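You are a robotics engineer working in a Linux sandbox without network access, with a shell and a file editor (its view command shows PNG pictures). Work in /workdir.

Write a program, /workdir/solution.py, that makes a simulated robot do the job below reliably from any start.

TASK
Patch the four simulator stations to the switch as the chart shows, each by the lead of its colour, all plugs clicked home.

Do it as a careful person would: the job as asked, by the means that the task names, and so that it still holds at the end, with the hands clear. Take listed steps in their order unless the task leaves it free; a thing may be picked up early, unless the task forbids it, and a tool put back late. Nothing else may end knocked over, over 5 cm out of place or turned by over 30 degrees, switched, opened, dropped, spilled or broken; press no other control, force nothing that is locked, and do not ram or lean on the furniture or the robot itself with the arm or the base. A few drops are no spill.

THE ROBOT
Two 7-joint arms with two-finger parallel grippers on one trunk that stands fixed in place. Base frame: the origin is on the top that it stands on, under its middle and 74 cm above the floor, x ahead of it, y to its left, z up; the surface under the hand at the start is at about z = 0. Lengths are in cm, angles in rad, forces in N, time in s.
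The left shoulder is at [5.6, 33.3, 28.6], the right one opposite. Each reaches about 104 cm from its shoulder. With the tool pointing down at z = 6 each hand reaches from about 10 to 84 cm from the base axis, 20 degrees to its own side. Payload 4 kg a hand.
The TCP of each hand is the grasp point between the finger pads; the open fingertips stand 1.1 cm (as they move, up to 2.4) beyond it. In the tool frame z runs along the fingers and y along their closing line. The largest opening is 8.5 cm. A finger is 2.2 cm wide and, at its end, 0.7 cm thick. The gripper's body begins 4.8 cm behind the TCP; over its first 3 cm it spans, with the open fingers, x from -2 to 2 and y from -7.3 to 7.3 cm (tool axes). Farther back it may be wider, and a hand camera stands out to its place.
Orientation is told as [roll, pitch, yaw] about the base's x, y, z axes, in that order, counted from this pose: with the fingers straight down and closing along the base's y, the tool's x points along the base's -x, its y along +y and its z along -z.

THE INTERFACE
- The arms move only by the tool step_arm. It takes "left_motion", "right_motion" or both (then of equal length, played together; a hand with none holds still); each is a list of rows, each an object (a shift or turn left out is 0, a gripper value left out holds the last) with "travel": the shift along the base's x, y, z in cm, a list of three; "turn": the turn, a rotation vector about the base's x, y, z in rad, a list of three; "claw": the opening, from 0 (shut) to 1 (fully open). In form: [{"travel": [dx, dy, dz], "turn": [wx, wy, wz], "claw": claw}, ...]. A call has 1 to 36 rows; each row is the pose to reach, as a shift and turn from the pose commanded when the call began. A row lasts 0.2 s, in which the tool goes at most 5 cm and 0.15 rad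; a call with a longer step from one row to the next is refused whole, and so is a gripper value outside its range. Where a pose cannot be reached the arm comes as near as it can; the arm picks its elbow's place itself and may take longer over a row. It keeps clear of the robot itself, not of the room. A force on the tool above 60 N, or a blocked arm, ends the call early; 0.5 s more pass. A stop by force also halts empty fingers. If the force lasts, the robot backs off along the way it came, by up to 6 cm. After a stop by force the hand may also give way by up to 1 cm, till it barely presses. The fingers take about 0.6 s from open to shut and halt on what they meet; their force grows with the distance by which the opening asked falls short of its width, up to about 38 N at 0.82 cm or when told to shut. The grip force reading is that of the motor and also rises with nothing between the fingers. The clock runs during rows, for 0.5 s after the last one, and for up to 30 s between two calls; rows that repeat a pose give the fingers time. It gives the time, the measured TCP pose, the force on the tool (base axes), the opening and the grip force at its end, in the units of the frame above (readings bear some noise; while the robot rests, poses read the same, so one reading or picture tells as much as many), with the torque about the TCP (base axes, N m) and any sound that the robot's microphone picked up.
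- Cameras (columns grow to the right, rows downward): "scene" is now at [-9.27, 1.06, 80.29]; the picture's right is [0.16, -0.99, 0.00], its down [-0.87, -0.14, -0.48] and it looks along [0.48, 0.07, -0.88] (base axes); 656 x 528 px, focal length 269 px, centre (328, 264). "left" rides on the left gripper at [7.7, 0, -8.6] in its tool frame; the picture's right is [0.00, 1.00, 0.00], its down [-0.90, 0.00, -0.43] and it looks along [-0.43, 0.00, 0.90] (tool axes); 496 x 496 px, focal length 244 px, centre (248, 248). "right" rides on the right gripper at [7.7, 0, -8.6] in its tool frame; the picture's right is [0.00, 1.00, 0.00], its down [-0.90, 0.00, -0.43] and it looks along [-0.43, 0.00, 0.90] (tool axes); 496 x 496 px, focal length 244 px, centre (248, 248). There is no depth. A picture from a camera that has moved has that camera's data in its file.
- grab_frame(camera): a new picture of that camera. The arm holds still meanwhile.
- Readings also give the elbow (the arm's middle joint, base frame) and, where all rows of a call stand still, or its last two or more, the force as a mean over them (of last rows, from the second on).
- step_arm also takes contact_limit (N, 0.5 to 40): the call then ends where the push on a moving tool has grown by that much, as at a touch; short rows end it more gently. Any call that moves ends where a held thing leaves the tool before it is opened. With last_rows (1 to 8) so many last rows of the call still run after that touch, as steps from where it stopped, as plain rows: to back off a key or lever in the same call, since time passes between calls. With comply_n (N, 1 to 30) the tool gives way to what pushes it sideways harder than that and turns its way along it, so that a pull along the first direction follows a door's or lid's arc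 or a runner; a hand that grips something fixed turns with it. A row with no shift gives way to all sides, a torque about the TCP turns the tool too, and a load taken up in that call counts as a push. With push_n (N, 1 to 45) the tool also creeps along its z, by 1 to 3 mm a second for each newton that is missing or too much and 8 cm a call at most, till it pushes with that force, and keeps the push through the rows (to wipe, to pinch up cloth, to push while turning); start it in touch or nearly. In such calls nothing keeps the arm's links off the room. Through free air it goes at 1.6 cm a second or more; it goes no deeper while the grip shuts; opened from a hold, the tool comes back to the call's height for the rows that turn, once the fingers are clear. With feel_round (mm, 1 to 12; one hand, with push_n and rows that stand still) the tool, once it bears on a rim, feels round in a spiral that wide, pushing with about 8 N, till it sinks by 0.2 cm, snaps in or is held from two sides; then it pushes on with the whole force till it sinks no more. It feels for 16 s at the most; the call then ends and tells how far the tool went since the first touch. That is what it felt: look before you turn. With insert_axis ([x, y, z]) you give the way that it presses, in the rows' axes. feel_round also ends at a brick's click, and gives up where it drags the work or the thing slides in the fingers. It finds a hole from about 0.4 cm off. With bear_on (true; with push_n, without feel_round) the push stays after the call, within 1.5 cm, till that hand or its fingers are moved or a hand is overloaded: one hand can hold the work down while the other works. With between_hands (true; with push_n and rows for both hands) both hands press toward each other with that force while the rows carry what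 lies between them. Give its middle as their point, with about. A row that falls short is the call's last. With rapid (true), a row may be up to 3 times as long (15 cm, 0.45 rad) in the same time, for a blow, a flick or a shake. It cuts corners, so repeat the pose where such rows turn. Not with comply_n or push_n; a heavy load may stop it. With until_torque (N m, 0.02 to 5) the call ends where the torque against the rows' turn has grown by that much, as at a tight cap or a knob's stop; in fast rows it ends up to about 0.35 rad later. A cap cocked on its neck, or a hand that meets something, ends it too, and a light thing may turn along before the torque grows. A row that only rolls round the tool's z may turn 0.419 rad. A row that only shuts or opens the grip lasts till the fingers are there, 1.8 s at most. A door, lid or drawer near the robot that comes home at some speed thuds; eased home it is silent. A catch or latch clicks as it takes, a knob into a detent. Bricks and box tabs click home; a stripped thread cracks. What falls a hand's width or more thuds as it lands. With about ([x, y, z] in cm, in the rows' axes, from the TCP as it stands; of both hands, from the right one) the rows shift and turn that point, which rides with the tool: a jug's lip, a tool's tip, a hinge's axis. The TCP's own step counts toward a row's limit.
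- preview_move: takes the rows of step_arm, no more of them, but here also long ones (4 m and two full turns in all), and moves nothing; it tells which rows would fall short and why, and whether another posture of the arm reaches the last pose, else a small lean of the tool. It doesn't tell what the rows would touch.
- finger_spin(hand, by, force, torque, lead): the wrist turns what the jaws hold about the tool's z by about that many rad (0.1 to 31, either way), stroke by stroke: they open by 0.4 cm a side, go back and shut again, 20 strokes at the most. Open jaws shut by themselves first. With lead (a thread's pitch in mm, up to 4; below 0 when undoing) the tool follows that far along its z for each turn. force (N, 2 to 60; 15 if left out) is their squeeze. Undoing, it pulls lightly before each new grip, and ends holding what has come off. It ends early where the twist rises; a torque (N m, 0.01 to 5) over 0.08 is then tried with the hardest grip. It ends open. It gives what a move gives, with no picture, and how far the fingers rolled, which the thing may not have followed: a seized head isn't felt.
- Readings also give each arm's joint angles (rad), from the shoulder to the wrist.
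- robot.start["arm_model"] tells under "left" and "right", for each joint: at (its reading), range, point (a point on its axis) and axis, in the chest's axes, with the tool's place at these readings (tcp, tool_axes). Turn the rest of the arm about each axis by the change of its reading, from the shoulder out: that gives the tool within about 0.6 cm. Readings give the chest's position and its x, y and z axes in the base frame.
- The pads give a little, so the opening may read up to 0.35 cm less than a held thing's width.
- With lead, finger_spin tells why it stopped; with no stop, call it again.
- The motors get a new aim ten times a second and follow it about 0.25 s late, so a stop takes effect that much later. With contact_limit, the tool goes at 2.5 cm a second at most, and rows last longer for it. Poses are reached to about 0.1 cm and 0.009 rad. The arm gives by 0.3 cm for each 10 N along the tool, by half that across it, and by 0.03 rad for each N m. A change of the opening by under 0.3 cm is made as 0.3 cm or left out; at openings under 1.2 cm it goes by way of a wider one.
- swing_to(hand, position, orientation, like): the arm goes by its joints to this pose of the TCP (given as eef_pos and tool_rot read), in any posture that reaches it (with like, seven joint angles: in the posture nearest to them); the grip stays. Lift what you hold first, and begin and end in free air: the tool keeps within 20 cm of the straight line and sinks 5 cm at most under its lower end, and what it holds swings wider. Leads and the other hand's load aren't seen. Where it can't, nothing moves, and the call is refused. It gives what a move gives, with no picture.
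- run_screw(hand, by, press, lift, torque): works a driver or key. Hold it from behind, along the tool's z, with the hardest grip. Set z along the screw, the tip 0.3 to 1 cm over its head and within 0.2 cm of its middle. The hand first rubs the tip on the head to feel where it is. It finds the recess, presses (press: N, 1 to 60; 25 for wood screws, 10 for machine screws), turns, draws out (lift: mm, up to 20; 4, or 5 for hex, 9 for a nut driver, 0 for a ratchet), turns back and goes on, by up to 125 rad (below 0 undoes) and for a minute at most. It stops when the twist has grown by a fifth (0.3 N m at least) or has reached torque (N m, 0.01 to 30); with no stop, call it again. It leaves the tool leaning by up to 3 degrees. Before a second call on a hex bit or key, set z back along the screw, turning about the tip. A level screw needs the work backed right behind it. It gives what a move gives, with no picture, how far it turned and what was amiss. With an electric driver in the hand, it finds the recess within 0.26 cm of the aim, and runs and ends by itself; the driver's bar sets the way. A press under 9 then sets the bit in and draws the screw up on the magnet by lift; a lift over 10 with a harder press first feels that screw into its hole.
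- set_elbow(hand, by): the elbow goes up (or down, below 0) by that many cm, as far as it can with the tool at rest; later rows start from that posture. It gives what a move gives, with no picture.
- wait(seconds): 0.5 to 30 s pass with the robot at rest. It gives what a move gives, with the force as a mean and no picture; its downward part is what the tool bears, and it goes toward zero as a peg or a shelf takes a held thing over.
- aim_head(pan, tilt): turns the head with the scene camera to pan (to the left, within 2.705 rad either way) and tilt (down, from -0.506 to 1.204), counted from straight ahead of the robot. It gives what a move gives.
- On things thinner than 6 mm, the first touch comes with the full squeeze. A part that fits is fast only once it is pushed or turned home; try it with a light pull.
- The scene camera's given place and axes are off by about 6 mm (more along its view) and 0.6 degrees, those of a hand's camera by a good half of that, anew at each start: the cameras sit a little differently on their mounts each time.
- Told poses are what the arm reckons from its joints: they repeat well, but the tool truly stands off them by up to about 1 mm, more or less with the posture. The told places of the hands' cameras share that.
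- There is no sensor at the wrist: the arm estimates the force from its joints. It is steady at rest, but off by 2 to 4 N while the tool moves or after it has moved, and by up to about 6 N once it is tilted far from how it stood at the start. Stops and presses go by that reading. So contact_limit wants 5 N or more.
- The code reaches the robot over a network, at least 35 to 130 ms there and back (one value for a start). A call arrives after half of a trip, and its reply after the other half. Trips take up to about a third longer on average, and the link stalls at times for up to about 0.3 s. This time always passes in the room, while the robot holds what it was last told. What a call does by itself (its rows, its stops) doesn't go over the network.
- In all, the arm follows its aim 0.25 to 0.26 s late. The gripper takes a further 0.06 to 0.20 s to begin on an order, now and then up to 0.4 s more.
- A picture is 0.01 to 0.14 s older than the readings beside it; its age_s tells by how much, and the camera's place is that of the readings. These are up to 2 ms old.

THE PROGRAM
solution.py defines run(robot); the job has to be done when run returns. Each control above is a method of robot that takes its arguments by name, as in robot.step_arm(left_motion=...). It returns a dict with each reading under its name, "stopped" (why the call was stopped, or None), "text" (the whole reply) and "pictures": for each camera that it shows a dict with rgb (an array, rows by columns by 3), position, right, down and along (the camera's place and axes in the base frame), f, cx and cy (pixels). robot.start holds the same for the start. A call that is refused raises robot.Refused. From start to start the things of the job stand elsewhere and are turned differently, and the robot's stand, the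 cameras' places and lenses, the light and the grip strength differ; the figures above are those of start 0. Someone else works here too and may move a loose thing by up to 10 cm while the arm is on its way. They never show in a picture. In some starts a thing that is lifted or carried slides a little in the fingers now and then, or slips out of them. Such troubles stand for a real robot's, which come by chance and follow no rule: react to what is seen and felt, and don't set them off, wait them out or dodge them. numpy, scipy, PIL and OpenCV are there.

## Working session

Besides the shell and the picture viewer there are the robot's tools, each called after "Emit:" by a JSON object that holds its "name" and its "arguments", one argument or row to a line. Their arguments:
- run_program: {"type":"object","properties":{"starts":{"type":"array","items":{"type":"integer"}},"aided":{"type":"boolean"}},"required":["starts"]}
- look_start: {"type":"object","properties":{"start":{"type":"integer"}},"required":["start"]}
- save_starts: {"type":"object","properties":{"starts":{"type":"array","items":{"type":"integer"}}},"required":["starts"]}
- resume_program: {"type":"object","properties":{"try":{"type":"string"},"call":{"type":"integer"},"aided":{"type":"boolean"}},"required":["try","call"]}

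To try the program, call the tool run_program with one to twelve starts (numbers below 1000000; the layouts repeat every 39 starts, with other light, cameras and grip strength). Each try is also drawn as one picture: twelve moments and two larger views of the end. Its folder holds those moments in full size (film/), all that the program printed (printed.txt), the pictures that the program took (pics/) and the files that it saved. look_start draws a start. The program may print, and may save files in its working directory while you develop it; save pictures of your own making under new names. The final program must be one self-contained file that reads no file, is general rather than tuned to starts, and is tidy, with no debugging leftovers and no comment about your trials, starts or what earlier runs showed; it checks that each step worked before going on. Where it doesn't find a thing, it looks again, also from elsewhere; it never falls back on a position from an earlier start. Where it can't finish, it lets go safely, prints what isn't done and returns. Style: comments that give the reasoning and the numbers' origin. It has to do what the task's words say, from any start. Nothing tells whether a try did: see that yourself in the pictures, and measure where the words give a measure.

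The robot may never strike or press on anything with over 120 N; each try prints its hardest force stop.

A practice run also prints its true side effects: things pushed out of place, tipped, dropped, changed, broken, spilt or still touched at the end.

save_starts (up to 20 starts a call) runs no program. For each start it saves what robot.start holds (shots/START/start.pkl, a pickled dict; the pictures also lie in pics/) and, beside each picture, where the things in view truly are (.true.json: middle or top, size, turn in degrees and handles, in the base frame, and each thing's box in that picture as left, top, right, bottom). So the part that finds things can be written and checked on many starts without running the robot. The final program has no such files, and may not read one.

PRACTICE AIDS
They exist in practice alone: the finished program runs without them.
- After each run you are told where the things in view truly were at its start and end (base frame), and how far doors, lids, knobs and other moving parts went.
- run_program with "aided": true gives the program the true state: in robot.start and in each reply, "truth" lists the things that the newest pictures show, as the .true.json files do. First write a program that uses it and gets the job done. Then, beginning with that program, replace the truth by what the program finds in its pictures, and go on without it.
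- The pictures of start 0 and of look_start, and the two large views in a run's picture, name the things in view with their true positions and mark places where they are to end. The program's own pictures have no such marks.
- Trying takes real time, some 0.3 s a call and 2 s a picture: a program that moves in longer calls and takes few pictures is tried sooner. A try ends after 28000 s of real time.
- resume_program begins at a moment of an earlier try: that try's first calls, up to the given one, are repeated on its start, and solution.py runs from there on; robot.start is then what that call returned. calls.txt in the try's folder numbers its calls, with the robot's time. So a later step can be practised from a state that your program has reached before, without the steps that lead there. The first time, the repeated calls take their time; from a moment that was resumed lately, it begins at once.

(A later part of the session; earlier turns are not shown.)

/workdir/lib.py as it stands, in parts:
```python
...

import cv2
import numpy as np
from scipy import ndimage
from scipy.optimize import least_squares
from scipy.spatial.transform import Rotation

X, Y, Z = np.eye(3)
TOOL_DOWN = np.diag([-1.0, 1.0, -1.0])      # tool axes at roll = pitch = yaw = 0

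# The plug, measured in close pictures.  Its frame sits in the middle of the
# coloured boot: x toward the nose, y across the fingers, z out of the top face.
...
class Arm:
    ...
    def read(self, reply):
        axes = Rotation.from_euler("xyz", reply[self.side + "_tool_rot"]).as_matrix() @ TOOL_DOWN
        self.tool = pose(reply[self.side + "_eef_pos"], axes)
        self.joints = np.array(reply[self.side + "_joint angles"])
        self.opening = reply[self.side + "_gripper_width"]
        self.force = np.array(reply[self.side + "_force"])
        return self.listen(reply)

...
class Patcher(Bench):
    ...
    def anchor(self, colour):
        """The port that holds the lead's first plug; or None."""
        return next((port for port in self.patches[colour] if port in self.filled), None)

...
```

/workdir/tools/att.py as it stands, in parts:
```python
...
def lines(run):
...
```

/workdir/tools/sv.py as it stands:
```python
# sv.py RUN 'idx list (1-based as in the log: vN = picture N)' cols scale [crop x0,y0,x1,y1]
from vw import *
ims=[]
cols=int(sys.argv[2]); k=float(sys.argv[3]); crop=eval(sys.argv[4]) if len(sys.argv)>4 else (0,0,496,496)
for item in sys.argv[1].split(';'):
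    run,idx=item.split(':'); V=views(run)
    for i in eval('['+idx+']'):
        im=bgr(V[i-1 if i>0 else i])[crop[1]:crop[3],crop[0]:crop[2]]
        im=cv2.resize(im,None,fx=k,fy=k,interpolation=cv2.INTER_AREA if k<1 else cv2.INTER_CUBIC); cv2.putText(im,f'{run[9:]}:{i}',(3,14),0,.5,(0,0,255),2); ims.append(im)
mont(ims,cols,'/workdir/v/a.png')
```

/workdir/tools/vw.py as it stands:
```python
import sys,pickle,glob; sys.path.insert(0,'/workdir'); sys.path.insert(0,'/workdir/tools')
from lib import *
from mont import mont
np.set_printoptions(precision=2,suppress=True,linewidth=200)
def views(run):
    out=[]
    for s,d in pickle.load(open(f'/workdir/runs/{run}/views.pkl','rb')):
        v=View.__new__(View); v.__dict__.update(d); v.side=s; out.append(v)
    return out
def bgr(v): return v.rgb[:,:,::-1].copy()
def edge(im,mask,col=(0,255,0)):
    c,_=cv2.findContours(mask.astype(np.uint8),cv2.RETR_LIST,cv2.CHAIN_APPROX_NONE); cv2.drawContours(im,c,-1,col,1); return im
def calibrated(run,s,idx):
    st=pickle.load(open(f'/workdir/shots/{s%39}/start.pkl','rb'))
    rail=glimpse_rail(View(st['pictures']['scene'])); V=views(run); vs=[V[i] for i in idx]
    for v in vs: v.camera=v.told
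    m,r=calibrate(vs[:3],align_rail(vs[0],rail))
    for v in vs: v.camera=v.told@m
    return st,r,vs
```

```bash
cd /workdir && python - <<'E'
import glob,re
for f in sorted(glob.glob('runs/03[2356]_start*/log.txt')):
    L=open(f).read().split('\n'); last=None
    for i,l in enumerate(L):
        if 'way_to_port' in l and 'way[' in l: last=l
        if 'PREVIEW' in l:
            print(f[5:16], re.search(r'(right|left) plug.*port (\w+) lean (-?\d+)',last).group(0)[:50], re.search(r'way\[.*?\]',last).group(0), l[l.index('short:')+6:][:150].replace('another posture of the arm reaches the last pose',''))
E
grep -h onward_route runs/03[2356]_start*/log.txt | grep -o "way\[ *-\?[0-9.]*" | tr -d 'way[ -' | awk '{printf "%d\n",$1}' | sort | uniq -c
```

```text
033_start16 left plug[37. 25.] port 6 lean 24 way[-3.23  0.  ]  row 7, 8, 9, 10 (row 7: the arm would meet the robot's body; short by 0.2 cm and 0.244 rad; )
033_start17 right plug[25. 14.] port 5 lean 54 way[4.74 0.  ]  row 6, 7, 8, 9, 10 (row 6: the arm would meet the robot's body; short by 0.6 cm and 2.059 rad; )
033_start31 left plug[13. 45.] port 7 lean 30 way[-3.56  0.  ]  row 7, 8, 9, 10 (row 7: joint 5, 7 at its end (1 is at the shoulder); short by 0.4 cm and 0.314 rad; 
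033_start31 left plug[13. 38.] port 7 lean 24 way[-3.89  0.  ]  row 7, 8, 9, 10 (row 7: joint 5, 7 at its end (1 is at the shoulder); short by 0.4 cm and 0.314 rad; 
033_start31 left plug[13. 38.] port 7 lean 24 way[-3.89  0.  ]  row 7, 8, 9, 10 (row 7: joint 5, 7 at its end (1 is at the shoulder); short by 0.4 cm and 0.332 rad; 
033_start31 left plug[13. 38.] port 7 lean 30 way[-3.9  0. ]  row 7, 8, 9, 10 (row 7: joint 6, 7 at its end (1 is at the shoulder); short by 2.6 cm and 2.251 rad; 
033_start31 left plug[16. 41.] port 7 lean 30 way[-3.94  0.  ]  row 6, 7, 8, 9, 10 (row 6: joint 6, 7 at its end (1 is at the shoulder); short by 2.6 cm and 2.548 rad; another posture of the arm reaches the last p
033_start36 left plug[27. 19.] port 2 lean 62 way[3.75 0.  ]  row 7, 8, 9, 10 (row 7: joint 2, 7 at its end (1 is at the shoulder); short by 0.3 cm and 0.524 rad; 
033_start36 right plug[32. 12.] port 8 lean 62 way[-4.3  0. ]  row 6, 7, 8, 9, 10 (row 6: joint 6, 7 at its end (1 is at the shoulder); short by 0.7 cm and 0.803 rad; another posture of the arm reaches the last p
035_start11 left plug[29. -2.] port 6 lean 38 way[-4.34  0.7 ]  row 7, 8, 9, 10 (row 7: the arm would meet the robot's body; short by 0.1 cm and 0.681 rad; )
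035_start14 left plug[31. 23.] port 2 lean 24 way[-3.76  0.  ]  row 7, 8, 9, 10 (row 7: joint 6, 7 at its end (1 is at the shoulder); short by 0.7 cm and 2.077 rad; 
035_start14 right plug[24.  5.] port 8 lean 38 way[-4.04  0.  ]  row 6, 7, 8, 9, 10 (row 6: joint 6, 7 at its end (1 is at the shoulder); short by 0.6 cm and 0.646 rad; another posture of the arm reaches the last p
035_start15 right plug[23. 15.] port 7 lean 62 way[-4.55  0.  ]  row 6, 7, 8, 9, 10 (row 6: joint 6, 7 at its end (1 is at the shoulder); short by 0.8 cm and 0.75 rad; another posture of the arm reaches the last po
035_start15 right plug[19.  3.] port 1 lean 70 way[-3.57  0.  ]  row 7, 8, 9, 10 (row 7: the arm would meet the other arm; short by 1.4 cm and 1.815 rad; )
035_start15 right plug[19.  3.] port 1 lean 70 way[-3.58  0.  ]  row 7, 8, 9, 10 (row 7: the arm would meet the other arm; short by 1.4 cm and 1.815 rad; )
035_start16 left plug[30. -8.] port 6 lean 46 way[-4.54  0.  ]  row 6, 7, 8, 9, 10 (row 6: the arm would meet the robot's body; short by 0.5 cm and 1.745 rad; )
035_start16 left plug[30. -8.] port 6 lean 54 way[-4.54  0.  ]  row 6, 7, 8, 9, 10 (row 6: the arm would meet the robot's body; short by 0.5 cm and 1.85 rad; )
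035_start22 left plug[35. -1.] port 6 lean 46 way[-4.69  0.  ]  row 6, 7, 8, 9, 10 (row 6: the arm would meet the robot's body; short by 0.3 cm and 1.309 rad; )
036_start15 right plug[22. 18.] port 4 lean 70 way[ 4.41 -0.7   0.  ]  row 6, 7, 8, 9, 10, 11 (row 6: the arm would meet the robot's body; short by 0.9 cm and 2.025 rad; )
036_start15 right plug[23. 18.] port 4 lean 62 way[ 4.38 -0.7   0.  ]  row 6, 7, 8, 9, 10, 11 (row 6: the arm would meet the robot's body; short by 0.7 cm and 1.606 rad; )
    133 0
    117 1
     15 2
      2 3
      1 4
```

```bash
cd /workdir && grep -h "lying_on\|arrange" runs/036_*/log.txt | cut -c1-250; for f in runs/035_*/log.txt; do echo $f $(grep -h lying_on $f | cut -d' ' -f5- | cut -c1-150) $(grep -h arrange $f | grep -o "'[a-z]*': [([]" | cut -c2-4 | head -4); done; cd tools; python sv.py '036_start33:19,20,21,22' 4 1
```

```text
  57.8 #34 v12 lying_on {} (0.8s)
  57.8 #34 v12 arrange {'red': (2, 5), 'yellow': (0, 6), 'green': (4, 7), 'purple': (1, 8)}{'red': array([26.74, 19.02,  0.18]), 'yellow': array([28.91, -6.75,  0.18]), 'green': array([19.22, 22.87,  0.18]), 'purple': array([13.3 , -1.94,  0.18])} (1
  56.1 #32 v12 lying_on {('yellow', 'purple'): 3, ('purple', 'yellow'): 1} (0.8s)
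  56.1 #32 v12 arrange {'red': (2, 5), 'yellow': (0, 6), 'green': (4, 7), 'purple': (1, 8)}{'red': array([28.9 , 24.5 ,  0.18]), 'yellow': array([28.85, -6.46,  0.18]), 'green': array([18.  , 17.15,  0.18]), 'purple': array([20.54, -5.3 ,  0.18])} (1
  91.4 #47 v18 lying_on {('yellow', 'purple'): 9, ('purple', 'yellow'): 3} (0.6s)
  91.4 #47 v18 arrange {'red': (2, 5), 'yellow': (0, 6), 'green': (4, 7), 'purple': (1, 8)}{'red': array([27.45, 22.59,  0.18]), 'yellow': array([26.94, -8.5 ,  0.18]), 'green': array([19.59, 27.51,  0.18]), 'purple': array([22.62, -6.87,  0.18])} (1
runs/035_start11/log.txt v14 lying_on {} (0.7s) red yel gre pur
runs/035_start12/log.txt v13 lying_on {('green', 'red'): 16} (0.8s) gre red yel pur
runs/035_start14/log.txt v12 lying_on {} (0.8s) red yel gre pur
runs/035_start15/log.txt v12 lying_on {} (0.8s) red yel gre pur
runs/035_start16/log.txt v12 lying_on {('yellow', 'purple'): 22} (0.7s) red yel gre pur
runs/035_start19/log.txt v15 lying_on {('green', 'red'): 5, ('red', 'green'): 8, ('purple', 'yellow'): 11, ('yellow', 'purple'): 2} (0.7s) red gre pur yel
runs/035_start21/log.txt v12 lying_on {('yellow', 'purple'): 2, ('red', 'green'): 6, ('purple', 'yellow'): 1, ('green', 'red'): 1} (0.8s) red yel gre pur
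runs/035_start22/log.txt v15 lying_on {} (0.9s) red yel gre pur
runs/035_start24/log.txt v14 lying_on {} (0.9s) red yel gre pur
runs/035_start28/log.txt v13 lying_on {('red', 'green'): 13} (0.7s) red yel gre pur
runs/035_start31/log.txt v13 lying_on {} (0.6s) red yel gre pur
runs/035_start33/log.txt v16 lying_on {('yellow', 'purple'): 9, ('purple', 'yellow'): 3} (0.8s) red yel gre pur
```

View /workdir/v/a.png

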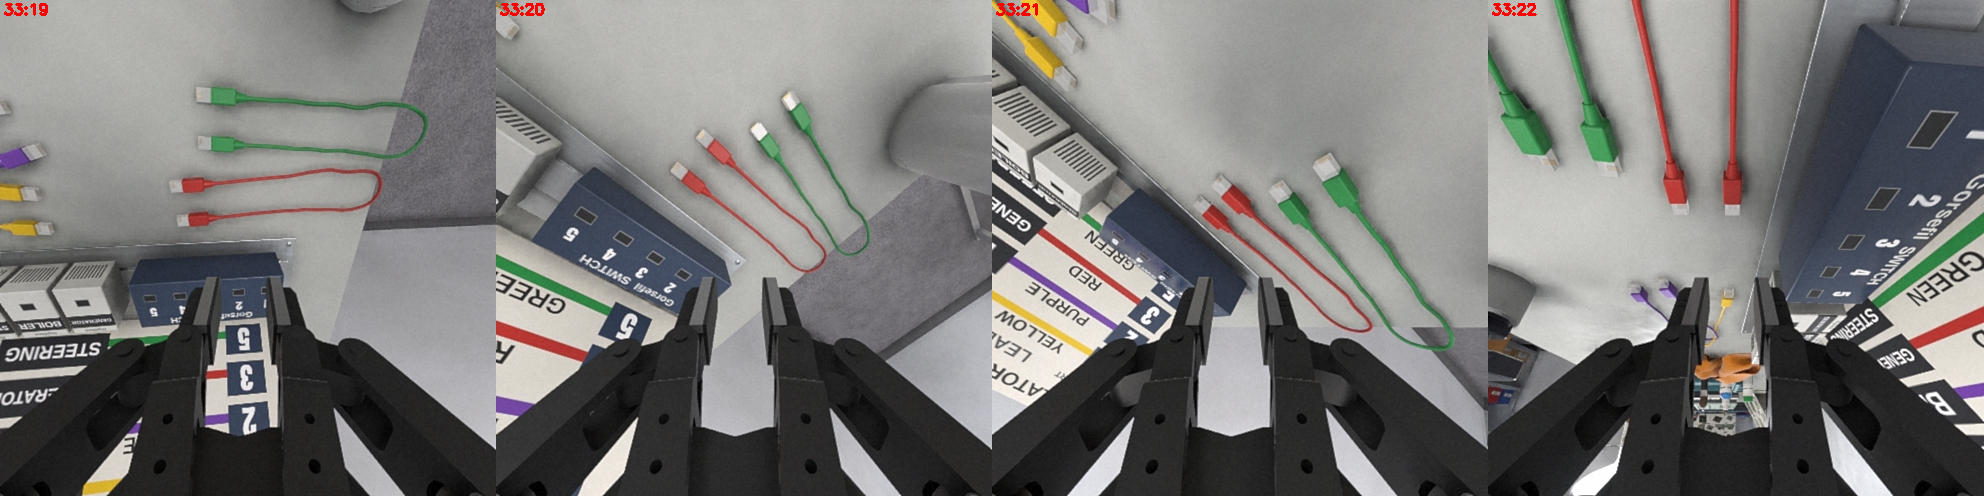

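```bash
cd /workdir/tools; python sv.py '036_start33:15,16,53,57;036_start27:9,10,57,60' 4 1
```

```text
(no output)
```

View /workdir/v/a.png

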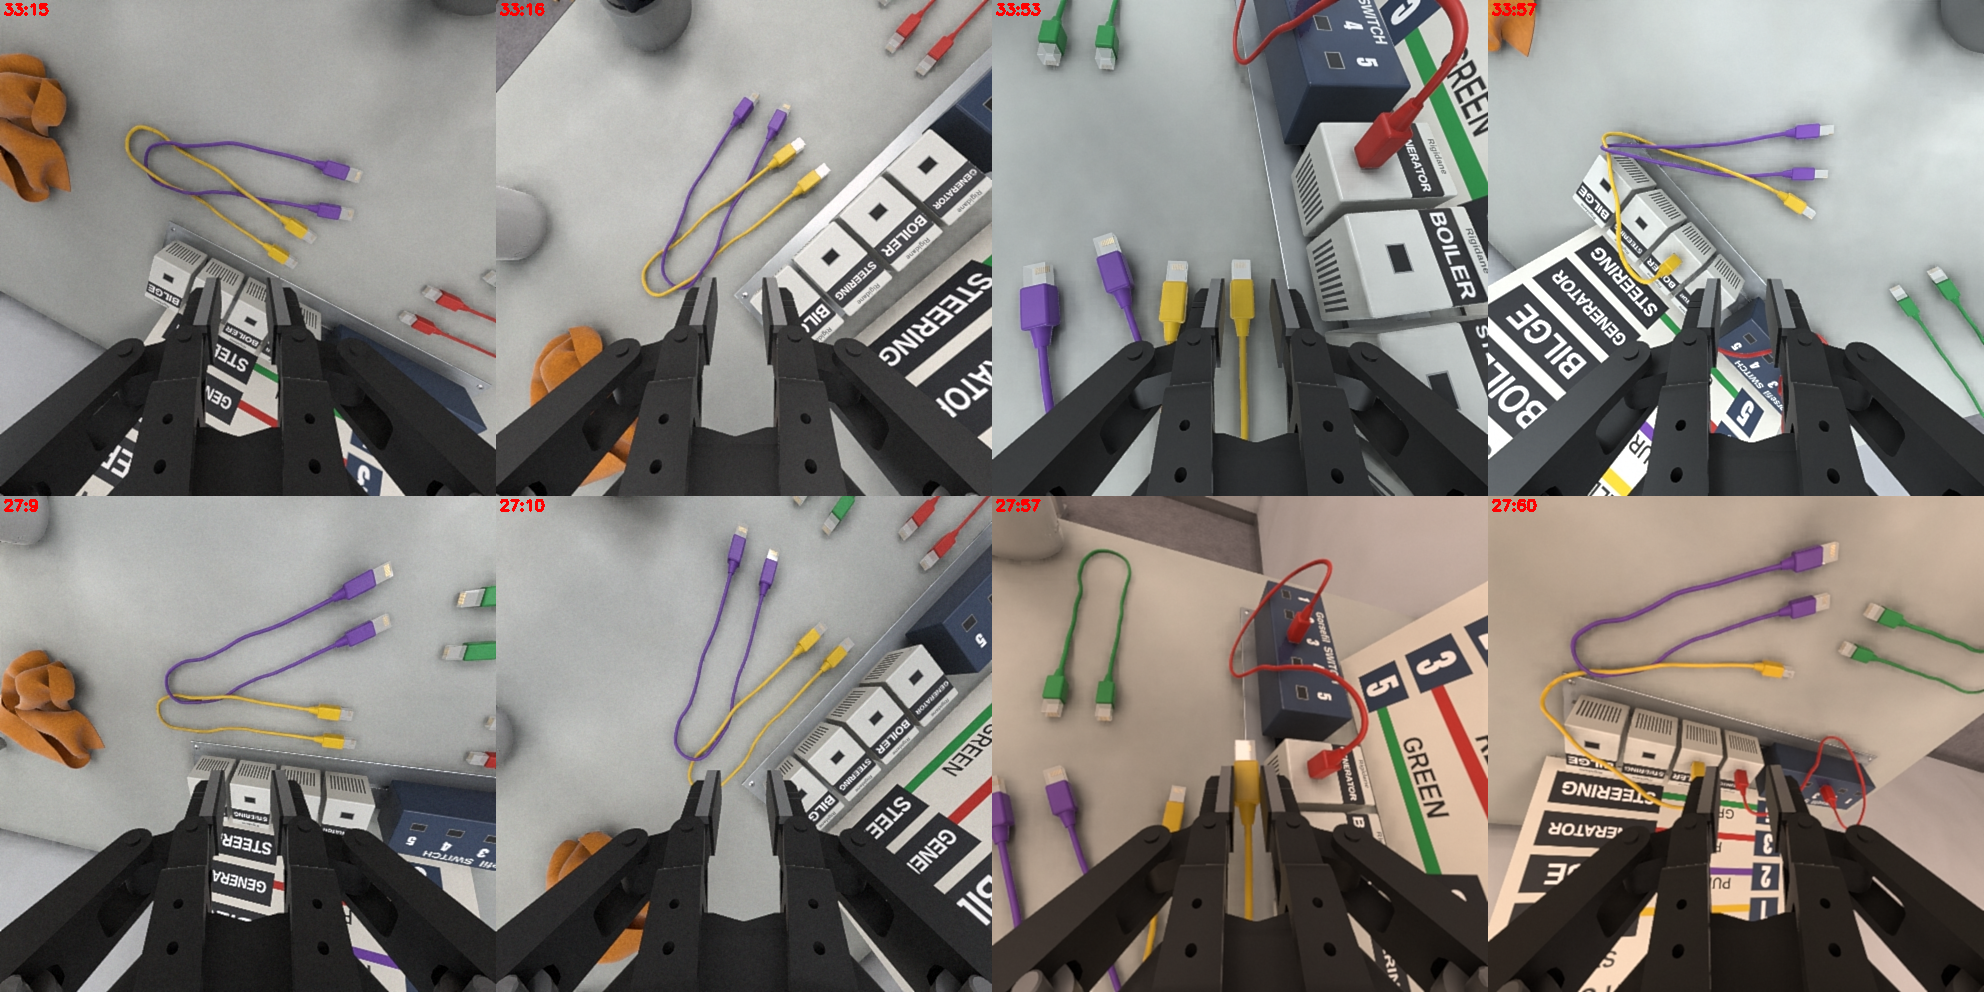

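```bash
cd /workdir && cat tools/att.py; ls runs | sed 's/_start.*//' | uniq -c | tail -14 | tr '\n' ' '
```

```text
# att.py RUN [max lines]: one line per attempt
import sys,re,numpy as np
def nums(s): return [float(x) for x in re.findall(r'-?\d+\.?\d*',s)]
SHORT={'missed its port':'OFFPORT','not where':'MOVED','met something':'MET','reach a port':'CLASS','squarely':'ASKEW','follow the route':'PREVIEW','did not click':'NOCLICK','no free way':'NOWAY','refused':'REFUSED','missed':'MISSED','neither':'NEITHER','no loose':'NOTFOUND','slipped':'SLIP','fell short':'short','as was asked':'touch','passed':'FORCE','blocked':'BLOCKED','left the tool':'LEFT'}
def lines(run):
    out=[];cur=None;plugs=[];T=[]
    for l in open(f'/workdir/runs/{run}/log.txt'):
        m=re.match(r' *(\d+)\.\d #(\d+) v(\d+) +(.*)',l)
        if not m: continue
        t,n,v,b=m.groups()
        if b.startswith('way_to_spot') and 'none' not in b[:20] and out and ' h' in out[-1]: out[-1]+=' |'
        if b.startswith('REFUSAL') and out: out[-1]+=' ref'
        if b.startswith('press_down NOSNAP'): out[-1]+=' NOSNAP'
        if b.startswith('inspect'): out.append(f'{t:>4} v{v} '+b[:60])
        if b.startswith('step_arm') and "'contact_limit': 11" in b and 'stopped' in b and out: out[-1]+=' tug'
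        if b.startswith('survey'): row=nums(b)[:2]
        if b.startswith('look_for'):
            c=b.split()[1]; plugs=[nums(x) for x in re.findall(r"'([^']*)'",b)]; T=[nums(x) for x in re.findall(r'\(array\(\[[^)]*\)[^)]*\)',b)]
            out.append(f'{t:>4} v{v} {c[:3]}'); first=True
        elif b.startswith('way_to') and 'none' not in b[:20]:
            m=re.search(r'(left|right) plug\[([^]]*)\] port (\w+) lean (\S+) roll (\S+) cost (\S+) (.*)way',b); xy=nums(m[2]); p=min(plugs,key=lambda p:np.hypot(p[0]-xy[0],p[1]-xy[1]))
            tr=min(T,key=lambda t:np.hypot(t[0]-p[0],t[1]-p[1])) if T else None
            tt='T?' if tr is None or np.hypot(tr[0]-p[0],tr[1]-p[1])>1.5 else f'T{90-tr[4]:.0f}'
            g=nums(m[7]); goal=f'p{m[3]}'+{(-1,0):'F',(1,0):'B',(0,1):'L',(0,-1):'R'}[int(g[0]),int(g[1])] if m[3]!='None' else f'spot({g[0]-row[0]:.0f},{g[1]:.0f})'
            out[-1]+=f' ({p[0]-row[0]:.0f},{p[1]:.0f}{",z%.1f"%p[2] if p[2]>1.1 else ""}) h{np.degrees(np.arctan2(p[4],p[3])):.0f} p{np.degrees(np.arcsin(np.clip(p[5],-1,1))):.0f} r{p[6]:.0f} {tt} {m[1][0]}{m[4]}{"/"+m[5] if abs(float(m[5]))>.1 else ""} {goal}'
        elif not out: continue
        elif b.startswith('grip w'): out[-1]+=' w'+b.split()[2]
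        elif b.startswith('onward_route'):
            g=nums(b); s=f'p{int(g[0])}'+{(-1,0):'F',(1,0):'B',(0,1):'L',(0,-1):'R'}[int(g[1]),int(g[2])]
            if s not in out[-1]: out[-1]+=' >'+s
        elif 'SEAT est' in b and (abs(nums(b)[2]-.55)>.3 or np.hypot(*nums(b)[:2])>.35): out[-1]+=' est(%.1f,%.1f,%.1f)'%tuple(nums(b))
        elif 'DONE' in b: out[-1]+=' OK'
        elif 'lay_down laid' in b: out[-1]+=' laid'
        elif b.startswith('SETBACK'):
            w=b.split()[2]; k=next((v for a,v in SHORT.items() if a in b),b[:40]); k=k if k.isupper() else f'{w}-{k}'
            if w in('look_for','look_across'): k='look-'+k
            if k=='MOVED': k+=' '+b.split()[-1]
            out[-1]+=' '+k
        elif 'come out' in b: out.append('     OUT '+b.split()[2])
        if re.search(r'heard: [^\']*pop',b) and 'press_boot' not in b: out[-1]+=f' POP#{n}'
        last=b
    return [re.sub(r'( look-\w+)\1+',r'\1+',o) for o in out if len(o)>14 or 'OUT' in o],row
if __name__=='__main__':
    import glob,os
    for r in [os.path.basename(d) for a in sys.argv[1].split(',') for d in sorted(glob.glob(f'/workdir/runs/{a}'+('_*' if '_' not in a else '')))]:
        o,row=lines(r); print('==',r,row); print('\n'.join(o[int(sys.argv[3]) if len(sys.argv)>3 else 0:int(sys.argv[2]) if len(sys.argv)>2 else 999]))
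      1 023      12 024       1 025       1 026       1 027       1 028       1 029       1 030       1 031       1 032      12 033       1 034      12 035       3 036 
```

```bash
cd /workdir/tools && cat > encl.py <<'E'
import att,glob,re,os,sys
from collections import defaultdict
OFF=[13.6,10.2,6.8,3.4,0,-7.2,-12.8,-18.4,-24]
T=defaultdict(list)
for d in sorted(glob.glob('/workdir/runs/0[2-9][0-9]_start*')):
    r=os.path.basename(d)
    if r<sys.argv[1] or not os.path.exists(d+'/log.txt'): continue
    try: L,_=att.lines(r)
    except Exception as e: continue
    filled=set()
    for l in L:
        m=re.findall(r'[lr](-?\d+)(?:/\S+)? p(\d)([FBLR])',l)
        if not m or ' w' not in l or 'laid' in l or 'CLASS' in l or 'ASKEW' in l or 'lay_down' in l: continue
        lean,p,s=m[0]; x=re.search(r'>p(\d)(\w)',l)
        if x: p,s=x.groups()
        p=int(p)
        near=[abs(OFF[o]-OFF[p]) for o in filled if (s=='L' and o<p) or (s=='R' and o>p)]
        ok=' OK' in l
        key=(s if s in 'FB' else 'S', 'free' if not near else ('%.0f'%min(near)))
        T[key].append((int(lean),ok))
        if ok: filled.add(p)
for k,v in sorted(T.items()):
    by=defaultdict(list)
    for l,o in v: by[l].append(o)
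    print(k,sum(o for _,o in v),'/',len(v),' '.join('%d:%d/%d'%(l,sum(o),len(o)) for l,o in sorted(by.items())))
E
python encl.py 020
```

```text
('B', 'free') 11 / 12 24:4/4 30:7/8
('F', 'free') 185 / 226 -62:10/12 -54:5/8 -48:2/2 24:14/18 30:11/22 38:36/42 46:30/34 54:23/29 62:23/27 70:31/32
('S', '3') 1 / 21 -54:0/13 -48:0/3 30:1/2 38:0/3
('S', '6') 1 / 1 46:1/1
('S', '7') 1 / 2 38:1/1 46:0/1
('S', 'free') 78 / 102 -62:3/4 -54:10/18 24:1/2 30:7/8 38:23/27 46:20/23 54:11/15 62:3/5
```

```bash
cd /workdir && python - <<'E'
import glob,re
for f in sorted(glob.glob('runs/0[23][0-9]_start*/log.txt')):
    if f[5:8]<'020': continue
    L=open(f).read().split('\n'); o=[]
    for c in ('red','yellow','green','purple'):
        l=next((l for l in L if 'look_for '+c in l),None)
        if l: o.append(c[:3]+':'+','.join(re.findall(r"roll(-?\d+)",l)))
    if len(o)>2 and any(re.search(r'[1-9]\d',x) or x.endswith(':') or ',' not in x for x in o): print(f[5:16],' '.join(o))
print(sum('look_for purple' in open(f).read() for f in glob.glob('runs/0[23][0-9]_start*/log.txt')))
E
grep -h "OUT\|POP" /tmp/att_033.txt /tmp/att_035.txt | cut -c1-140
```

```text
024_start13 red:-0,-0 yel:0 gre:-0,-0 pur:-0,-0
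024_start2/ red:-0,0 yel:0,-0 gre:-0 pur:-9,-3
024_start5/ red:0,0 yel:-0,-0 gre:-0,0 pur:-0
024_start7/ red:0,0 yel:-3 gre:-2,2 pur:-0,-0
024_start8/ red:0,0 yel:41 gre:0,0 pur:-0,-0
033_start33 red:0,0 yel:-0,0 gre:-0,0 pur:-0
033_start36 red:0,0 yel:0,-3 gre:5,90 pur:-0,-0
035_start22 red:0,0 yel:-0,-0 gre: pur:0,0
035_start28 red:-0,0 yel:-6,-1 gre:-0 pur:0,-0
035_start33 red:0,0 yel:-0,-0 gre:0,-0 pur:-0
36
1353 v170 yel (7,-11,z2.0) h-76 p-20 r105 T? l38/-0.24 p6F | (7,-11,z2.0) h-76 p-20 r105 T? l62/-0.12 spot(-11,3) travel-short tug POP#700
     OUT yellow
1995 v208 yel (-14,7) h135 p-9 r-0 T10 r30 p0F w1.40 POP#904 OK
     OUT yellow
1678 v175 pur (-5,14,z2.9) h127 p-63 r-17 T65 l24/-0.13 p8F w1.43 POP#778 plug_in-touch
     OUT red
1751 v193 yel (-19,4) h153 p-8 r0 T9 r30 p0F w1.39 POP#772 OK
     OUT yellow
 872 v90 yel (-12,7) h119 p-0 r90 T6 l38 p0L ref w1.33 POP#388 NOSNAP OK
     OUT yellow
```

```bash
cd /workdir && python tools/att.py 024 > /tmp/att_024.txt; python - <<'E'
import re
for r in ('024','033','035'):
    for blk in open(f'/tmp/att_{r}.txt').read().split('== ')[1:]:
        L=blk.split('\n'); o=[]
        for c in ('red','yel','gre','pur'):
            a=[l for l in L[1:] if f' {c} ' in l]
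            w=next((re.search(r' w(1\.\d+)',l).group(1) for l in a if re.search(r' w(1\.\d+)',l)),'-')
            o.append(f'{c} {w} n{len(a)} ok{sum(" OK" in l for l in a)}')
        print(L[0][:11],' | '.join(o))
E
```

```text
024_start0  red 1.40 n3 ok2 | yel 1.40 n8 ok2 | gre 1.40 n3 ok2 | pur 1.40 n3 ok2
024_start1  red 1.41 n3 ok2 | yel 1.41 n10 ok2 | gre 1.41 n3 ok2 | pur 1.41 n10 ok1
024_start10 red 1.40 n3 ok2 | yel 1.44 n4 ok2 | gre 1.40 n2 ok2 | pur 1.40 n4 ok2
024_start13 red 1.51 n5 ok2 | yel 1.35 n6 ok2 | gre 1.40 n3 ok2 | pur 1.40 n4 ok2
024_start17 red 1.39 n5 ok2 | yel 1.39 n5 ok1 | gre 1.39 n10 ok1 | pur 1.39 n3 ok2
024_start2  red 1.41 n4 ok2 | yel 1.41 n3 ok1 | gre 1.41 n10 ok1 | pur 1.41 n3 ok2
024_start4  red 1.43 n3 ok2 | yel 1.40 n7 ok2 | gre 1.40 n3 ok2 | pur 1.49 n8 ok2
024_start5  red 1.40 n3 ok2 | yel 1.48 n12 ok2 | gre 1.40 n3 ok2 | pur 1.40 n5 ok2
024_start6  red 1.41 n3 ok2 | yel 1.41 n6 ok2 | gre 1.41 n3 ok2 | pur 1.44 n3 ok2
024_start7  red 1.40 n6 ok2 | yel - n6 ok0 | gre 1.40 n3 ok2 | pur 1.40 n5 ok2
024_start8  red 1.39 n10 ok1 | yel 1.44 n4 ok0 | gre 1.39 n2 ok2 | pur 1.39 n10 ok1
024_start9  red 1.40 n11 ok1 | yel 1.40 n5 ok2 | gre 1.40 n4 ok2 | pur 1.44 n3 ok2
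033_start1  red 1.41 n3 ok2 | yel 1.41 n4 ok2 | gre 1.41 n3 ok2 | pur 1.41 n4 ok2
033_start16 red 1.40 n3 ok2 | yel 1.40 n49 ok1 | gre 1.44 n5 ok2 | pur 1.40 n4 ok2
033_start17 red 1.45 n6 ok2 | yel 1.39 n5 ok2 | gre 1.52 n8 ok2 | pur 1.39 n5 ok2
033_start19 red 1.41 n7 ok2 | yel 1.44 n10 ok1 | gre 1.41 n18 ok0 | pur 1.41 n4 ok2
033_start2  red 1.41 n9 ok2 | yel 1.41 n14 ok2 | gre 1.32 n7 ok2 | pur 1.41 n3 ok2
033_start20 red 1.40 n9 ok2 | yel 1.45 n22 ok3 | gre 1.40 n2 ok2 | pur 1.40 n5 ok2
033_start31 red 1.45 n4 ok2 | yel 1.39 n42 ok1 | gre 1.39 n12 ok2 | pur 1.39 n2 ok2
033_start33 red 1.40 n8 ok2 | yel 1.43 n2 ok2 | gre 1.40 n3 ok2 | pur 1.33 n21 ok1
033_start36 red 1.44 n16 ok2 | yel 1.39 n2 ok2 | gre 1.44 n2 ok2 | pur 1.39 n9 ok2
033_start7  red 1.40 n4 ok2 | yel 1.40 n2 ok2 | gre 1.40 n3 ok2 | pur 1.40 n3 ok2
033_start8  red 1.39 n5 ok2 | yel 1.39 n24 ok3 | gre 1.39 n2 ok2 | pur 1.39 n4 ok2
033_start9  red 1.48 n5 ok2 | yel 1.40 n7 ok2 | gre 1.40 n3 ok2 | pur 1.40 n2 ok2
035_start11 red 1.40 n2 ok2 | yel 1.40 n10 ok2 | gre 1.40 n3 ok2 | pur 1.40 n26 ok1
035_start12 red 1.40 n2 ok2 | yel 1.40 n4 ok2 | gre 1.40 n4 ok2 | pur 1.40 n3 ok2
035_start14 red 1.44 n13 ok2 | yel 1.44 n10 ok2 | gre 1.40 n2 ok2 | pur 1.40 n7 ok2
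035_start15 red 1.39 n3 ok2 | yel 1.51 n20 ok2 | gre 1.45 n9 ok2 | pur 1.39 n7 ok0
035_start16 red 1.40 n3 ok2 | yel 1.40 n7 ok2 | gre 1.40 n3 ok2 | pur 1.40 n3 ok2
035_start19 red 1.41 n7 ok2 | yel 1.41 n10 ok2 | gre 1.41 n4 ok2 | pur 1.41 n3 ok2
035_start21 red 1.40 n4 ok2 | yel 1.44 n5 ok2 | gre 1.40 n3 ok2 | pur 1.40 n3 ok2
035_start22 red 1.45 n11 ok2 | yel 1.39 n9 ok2 | gre 1.39 n16 ok2 | pur 1.39 n7 ok1
035_start24 red 1.39 n3 ok2 | yel 1.48 n3 ok2 | gre 1.39 n4 ok2 | pur 1.39 n7 ok2
035_start28 red 1.40 n10 ok2 | yel 1.40 n6 ok2 | gre 1.52 n20 ok0 | pur 1.44 n8 ok1
035_start31 red 1.39 n2 ok2 | yel 1.45 n4 ok2 | gre 1.39 n3 ok2 | pur 1.39 n4 ok2
035_start33 red 1.40 n3 ok2 | yel 1.43 n2 ok2 | gre 1.40 n3 ok2 | pur 1.33 n24 ok1
```

```bash
cd /workdir && cat > tools/rolls.py <<'E'
import re,sys,numpy as np
OFF=[13.6,10.2,6.8,3.4,0,-7.2,-12.8,-18.4,-24]
rows=[]
for r in sys.argv[1:]:
    for blk in open(f'/tmp/att_{r}.txt').read().split('== ')[1:]:
        L=blk.split('\n'); y4=float(re.findall(r'[\d.]+',L[0])[-1]); anchor={}
        for l in L[1:]:
            m=re.match(r' *\d+ v\d+ (\w+) \((-?\d+),(-?\d+)(,z\S+)?\) h(-?\d+) p(-?\d+) r(-?\d+)',l)
            if not m: continue
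            c=m[1]; w=re.search(r' w(1\.\d+)',l)
            if c in anchor and w and not m[4]:
                p,s=anchor[c]; roll=abs((float(m[7])+90)%180-90); w=float(w[1])
                if (roll<20 or roll>70) and w<1.47:
                    rows.append((p,s,int(m[2]),float(m[3])-y4-OFF[p],int(m[5]),'W' if w>1.36 else 'n',L[0][:11]))
            if ' OK' in l:
                x=re.findall(r'p(\d)([FBLR])',l)[-1]
                if c in anchor: del anchor[c]
                else: anchor[c]=(int(x[0]),x[1])
import matplotlib; matplotlib.use('Agg'); import matplotlib.pyplot as plt
fig,ax=plt.subplots(2,3,figsize=(18,10))
for a,ports in zip(ax.ravel(),[(2,),(5,),(6,0),(4,7),(8,),(1,)]):
    for p,s,x,y,h,c,_ in rows:
        if p in ports: a.arrow(-y,x,-2*np.sin(np.radians(h)),2*np.cos(np.radians(h)),color='g' if c=='W' else 'r',head_width=.4,alpha=.7 if s=='F' else .25)
    a.set_title(str(ports)); a.plot(0,0,'ko'); a.set_aspect(1); a.set_xlim(-32,32); a.set_ylim(-30,3)
plt.tight_layout(); plt.savefig('/workdir/v/a.png',dpi=80)
E
python tools/rolls.py 024 033 035 2>&1 | tail -2
```

```text
    ^^^^^^^^^^^^^^^^^
ModuleNotFoundError: No module named 'matplotlib'
```

```bash
cd /workdir && python - <<'E'
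s=open('tools/rolls.py').read(); s=s[:s.index('import matplotlib')]+'''import cv2
im=np.full((700,1800,3),255,np.uint8)
for k,ports in enumerate([(2,),(5,),(6,0),(4,7),(8,),(1,)]):
    o=np.array([300+600*(k%3),30+350*(k//3)]); cv2.circle(im,tuple(o),5,(0,0,0),-1); cv2.putText(im,str(ports),tuple(o+[10,0]),0,.6,(0,0,0))
    for p,s,x,y,h,c,_ in rows:
        if p in ports and s=='F':
            a=o+9*np.array([-y,-x])+np.random.normal(size=2)*2; b=a+18*np.array([-np.sin(np.radians(h)),-np.cos(np.radians(h))])
            cv2.arrowedLine(im,tuple(map(int,a)),tuple(map(int,b)),(0,160,0) if c=='W' else (0,0,255),1,cv2.LINE_AA,tipLength=.3)
cv2.imwrite('/workdir/v/a.png',im)
'''
open('tools/rolls.py','w').write(s)
E
python tools/rolls.py 024 033 035
```

```text
(no output)
```

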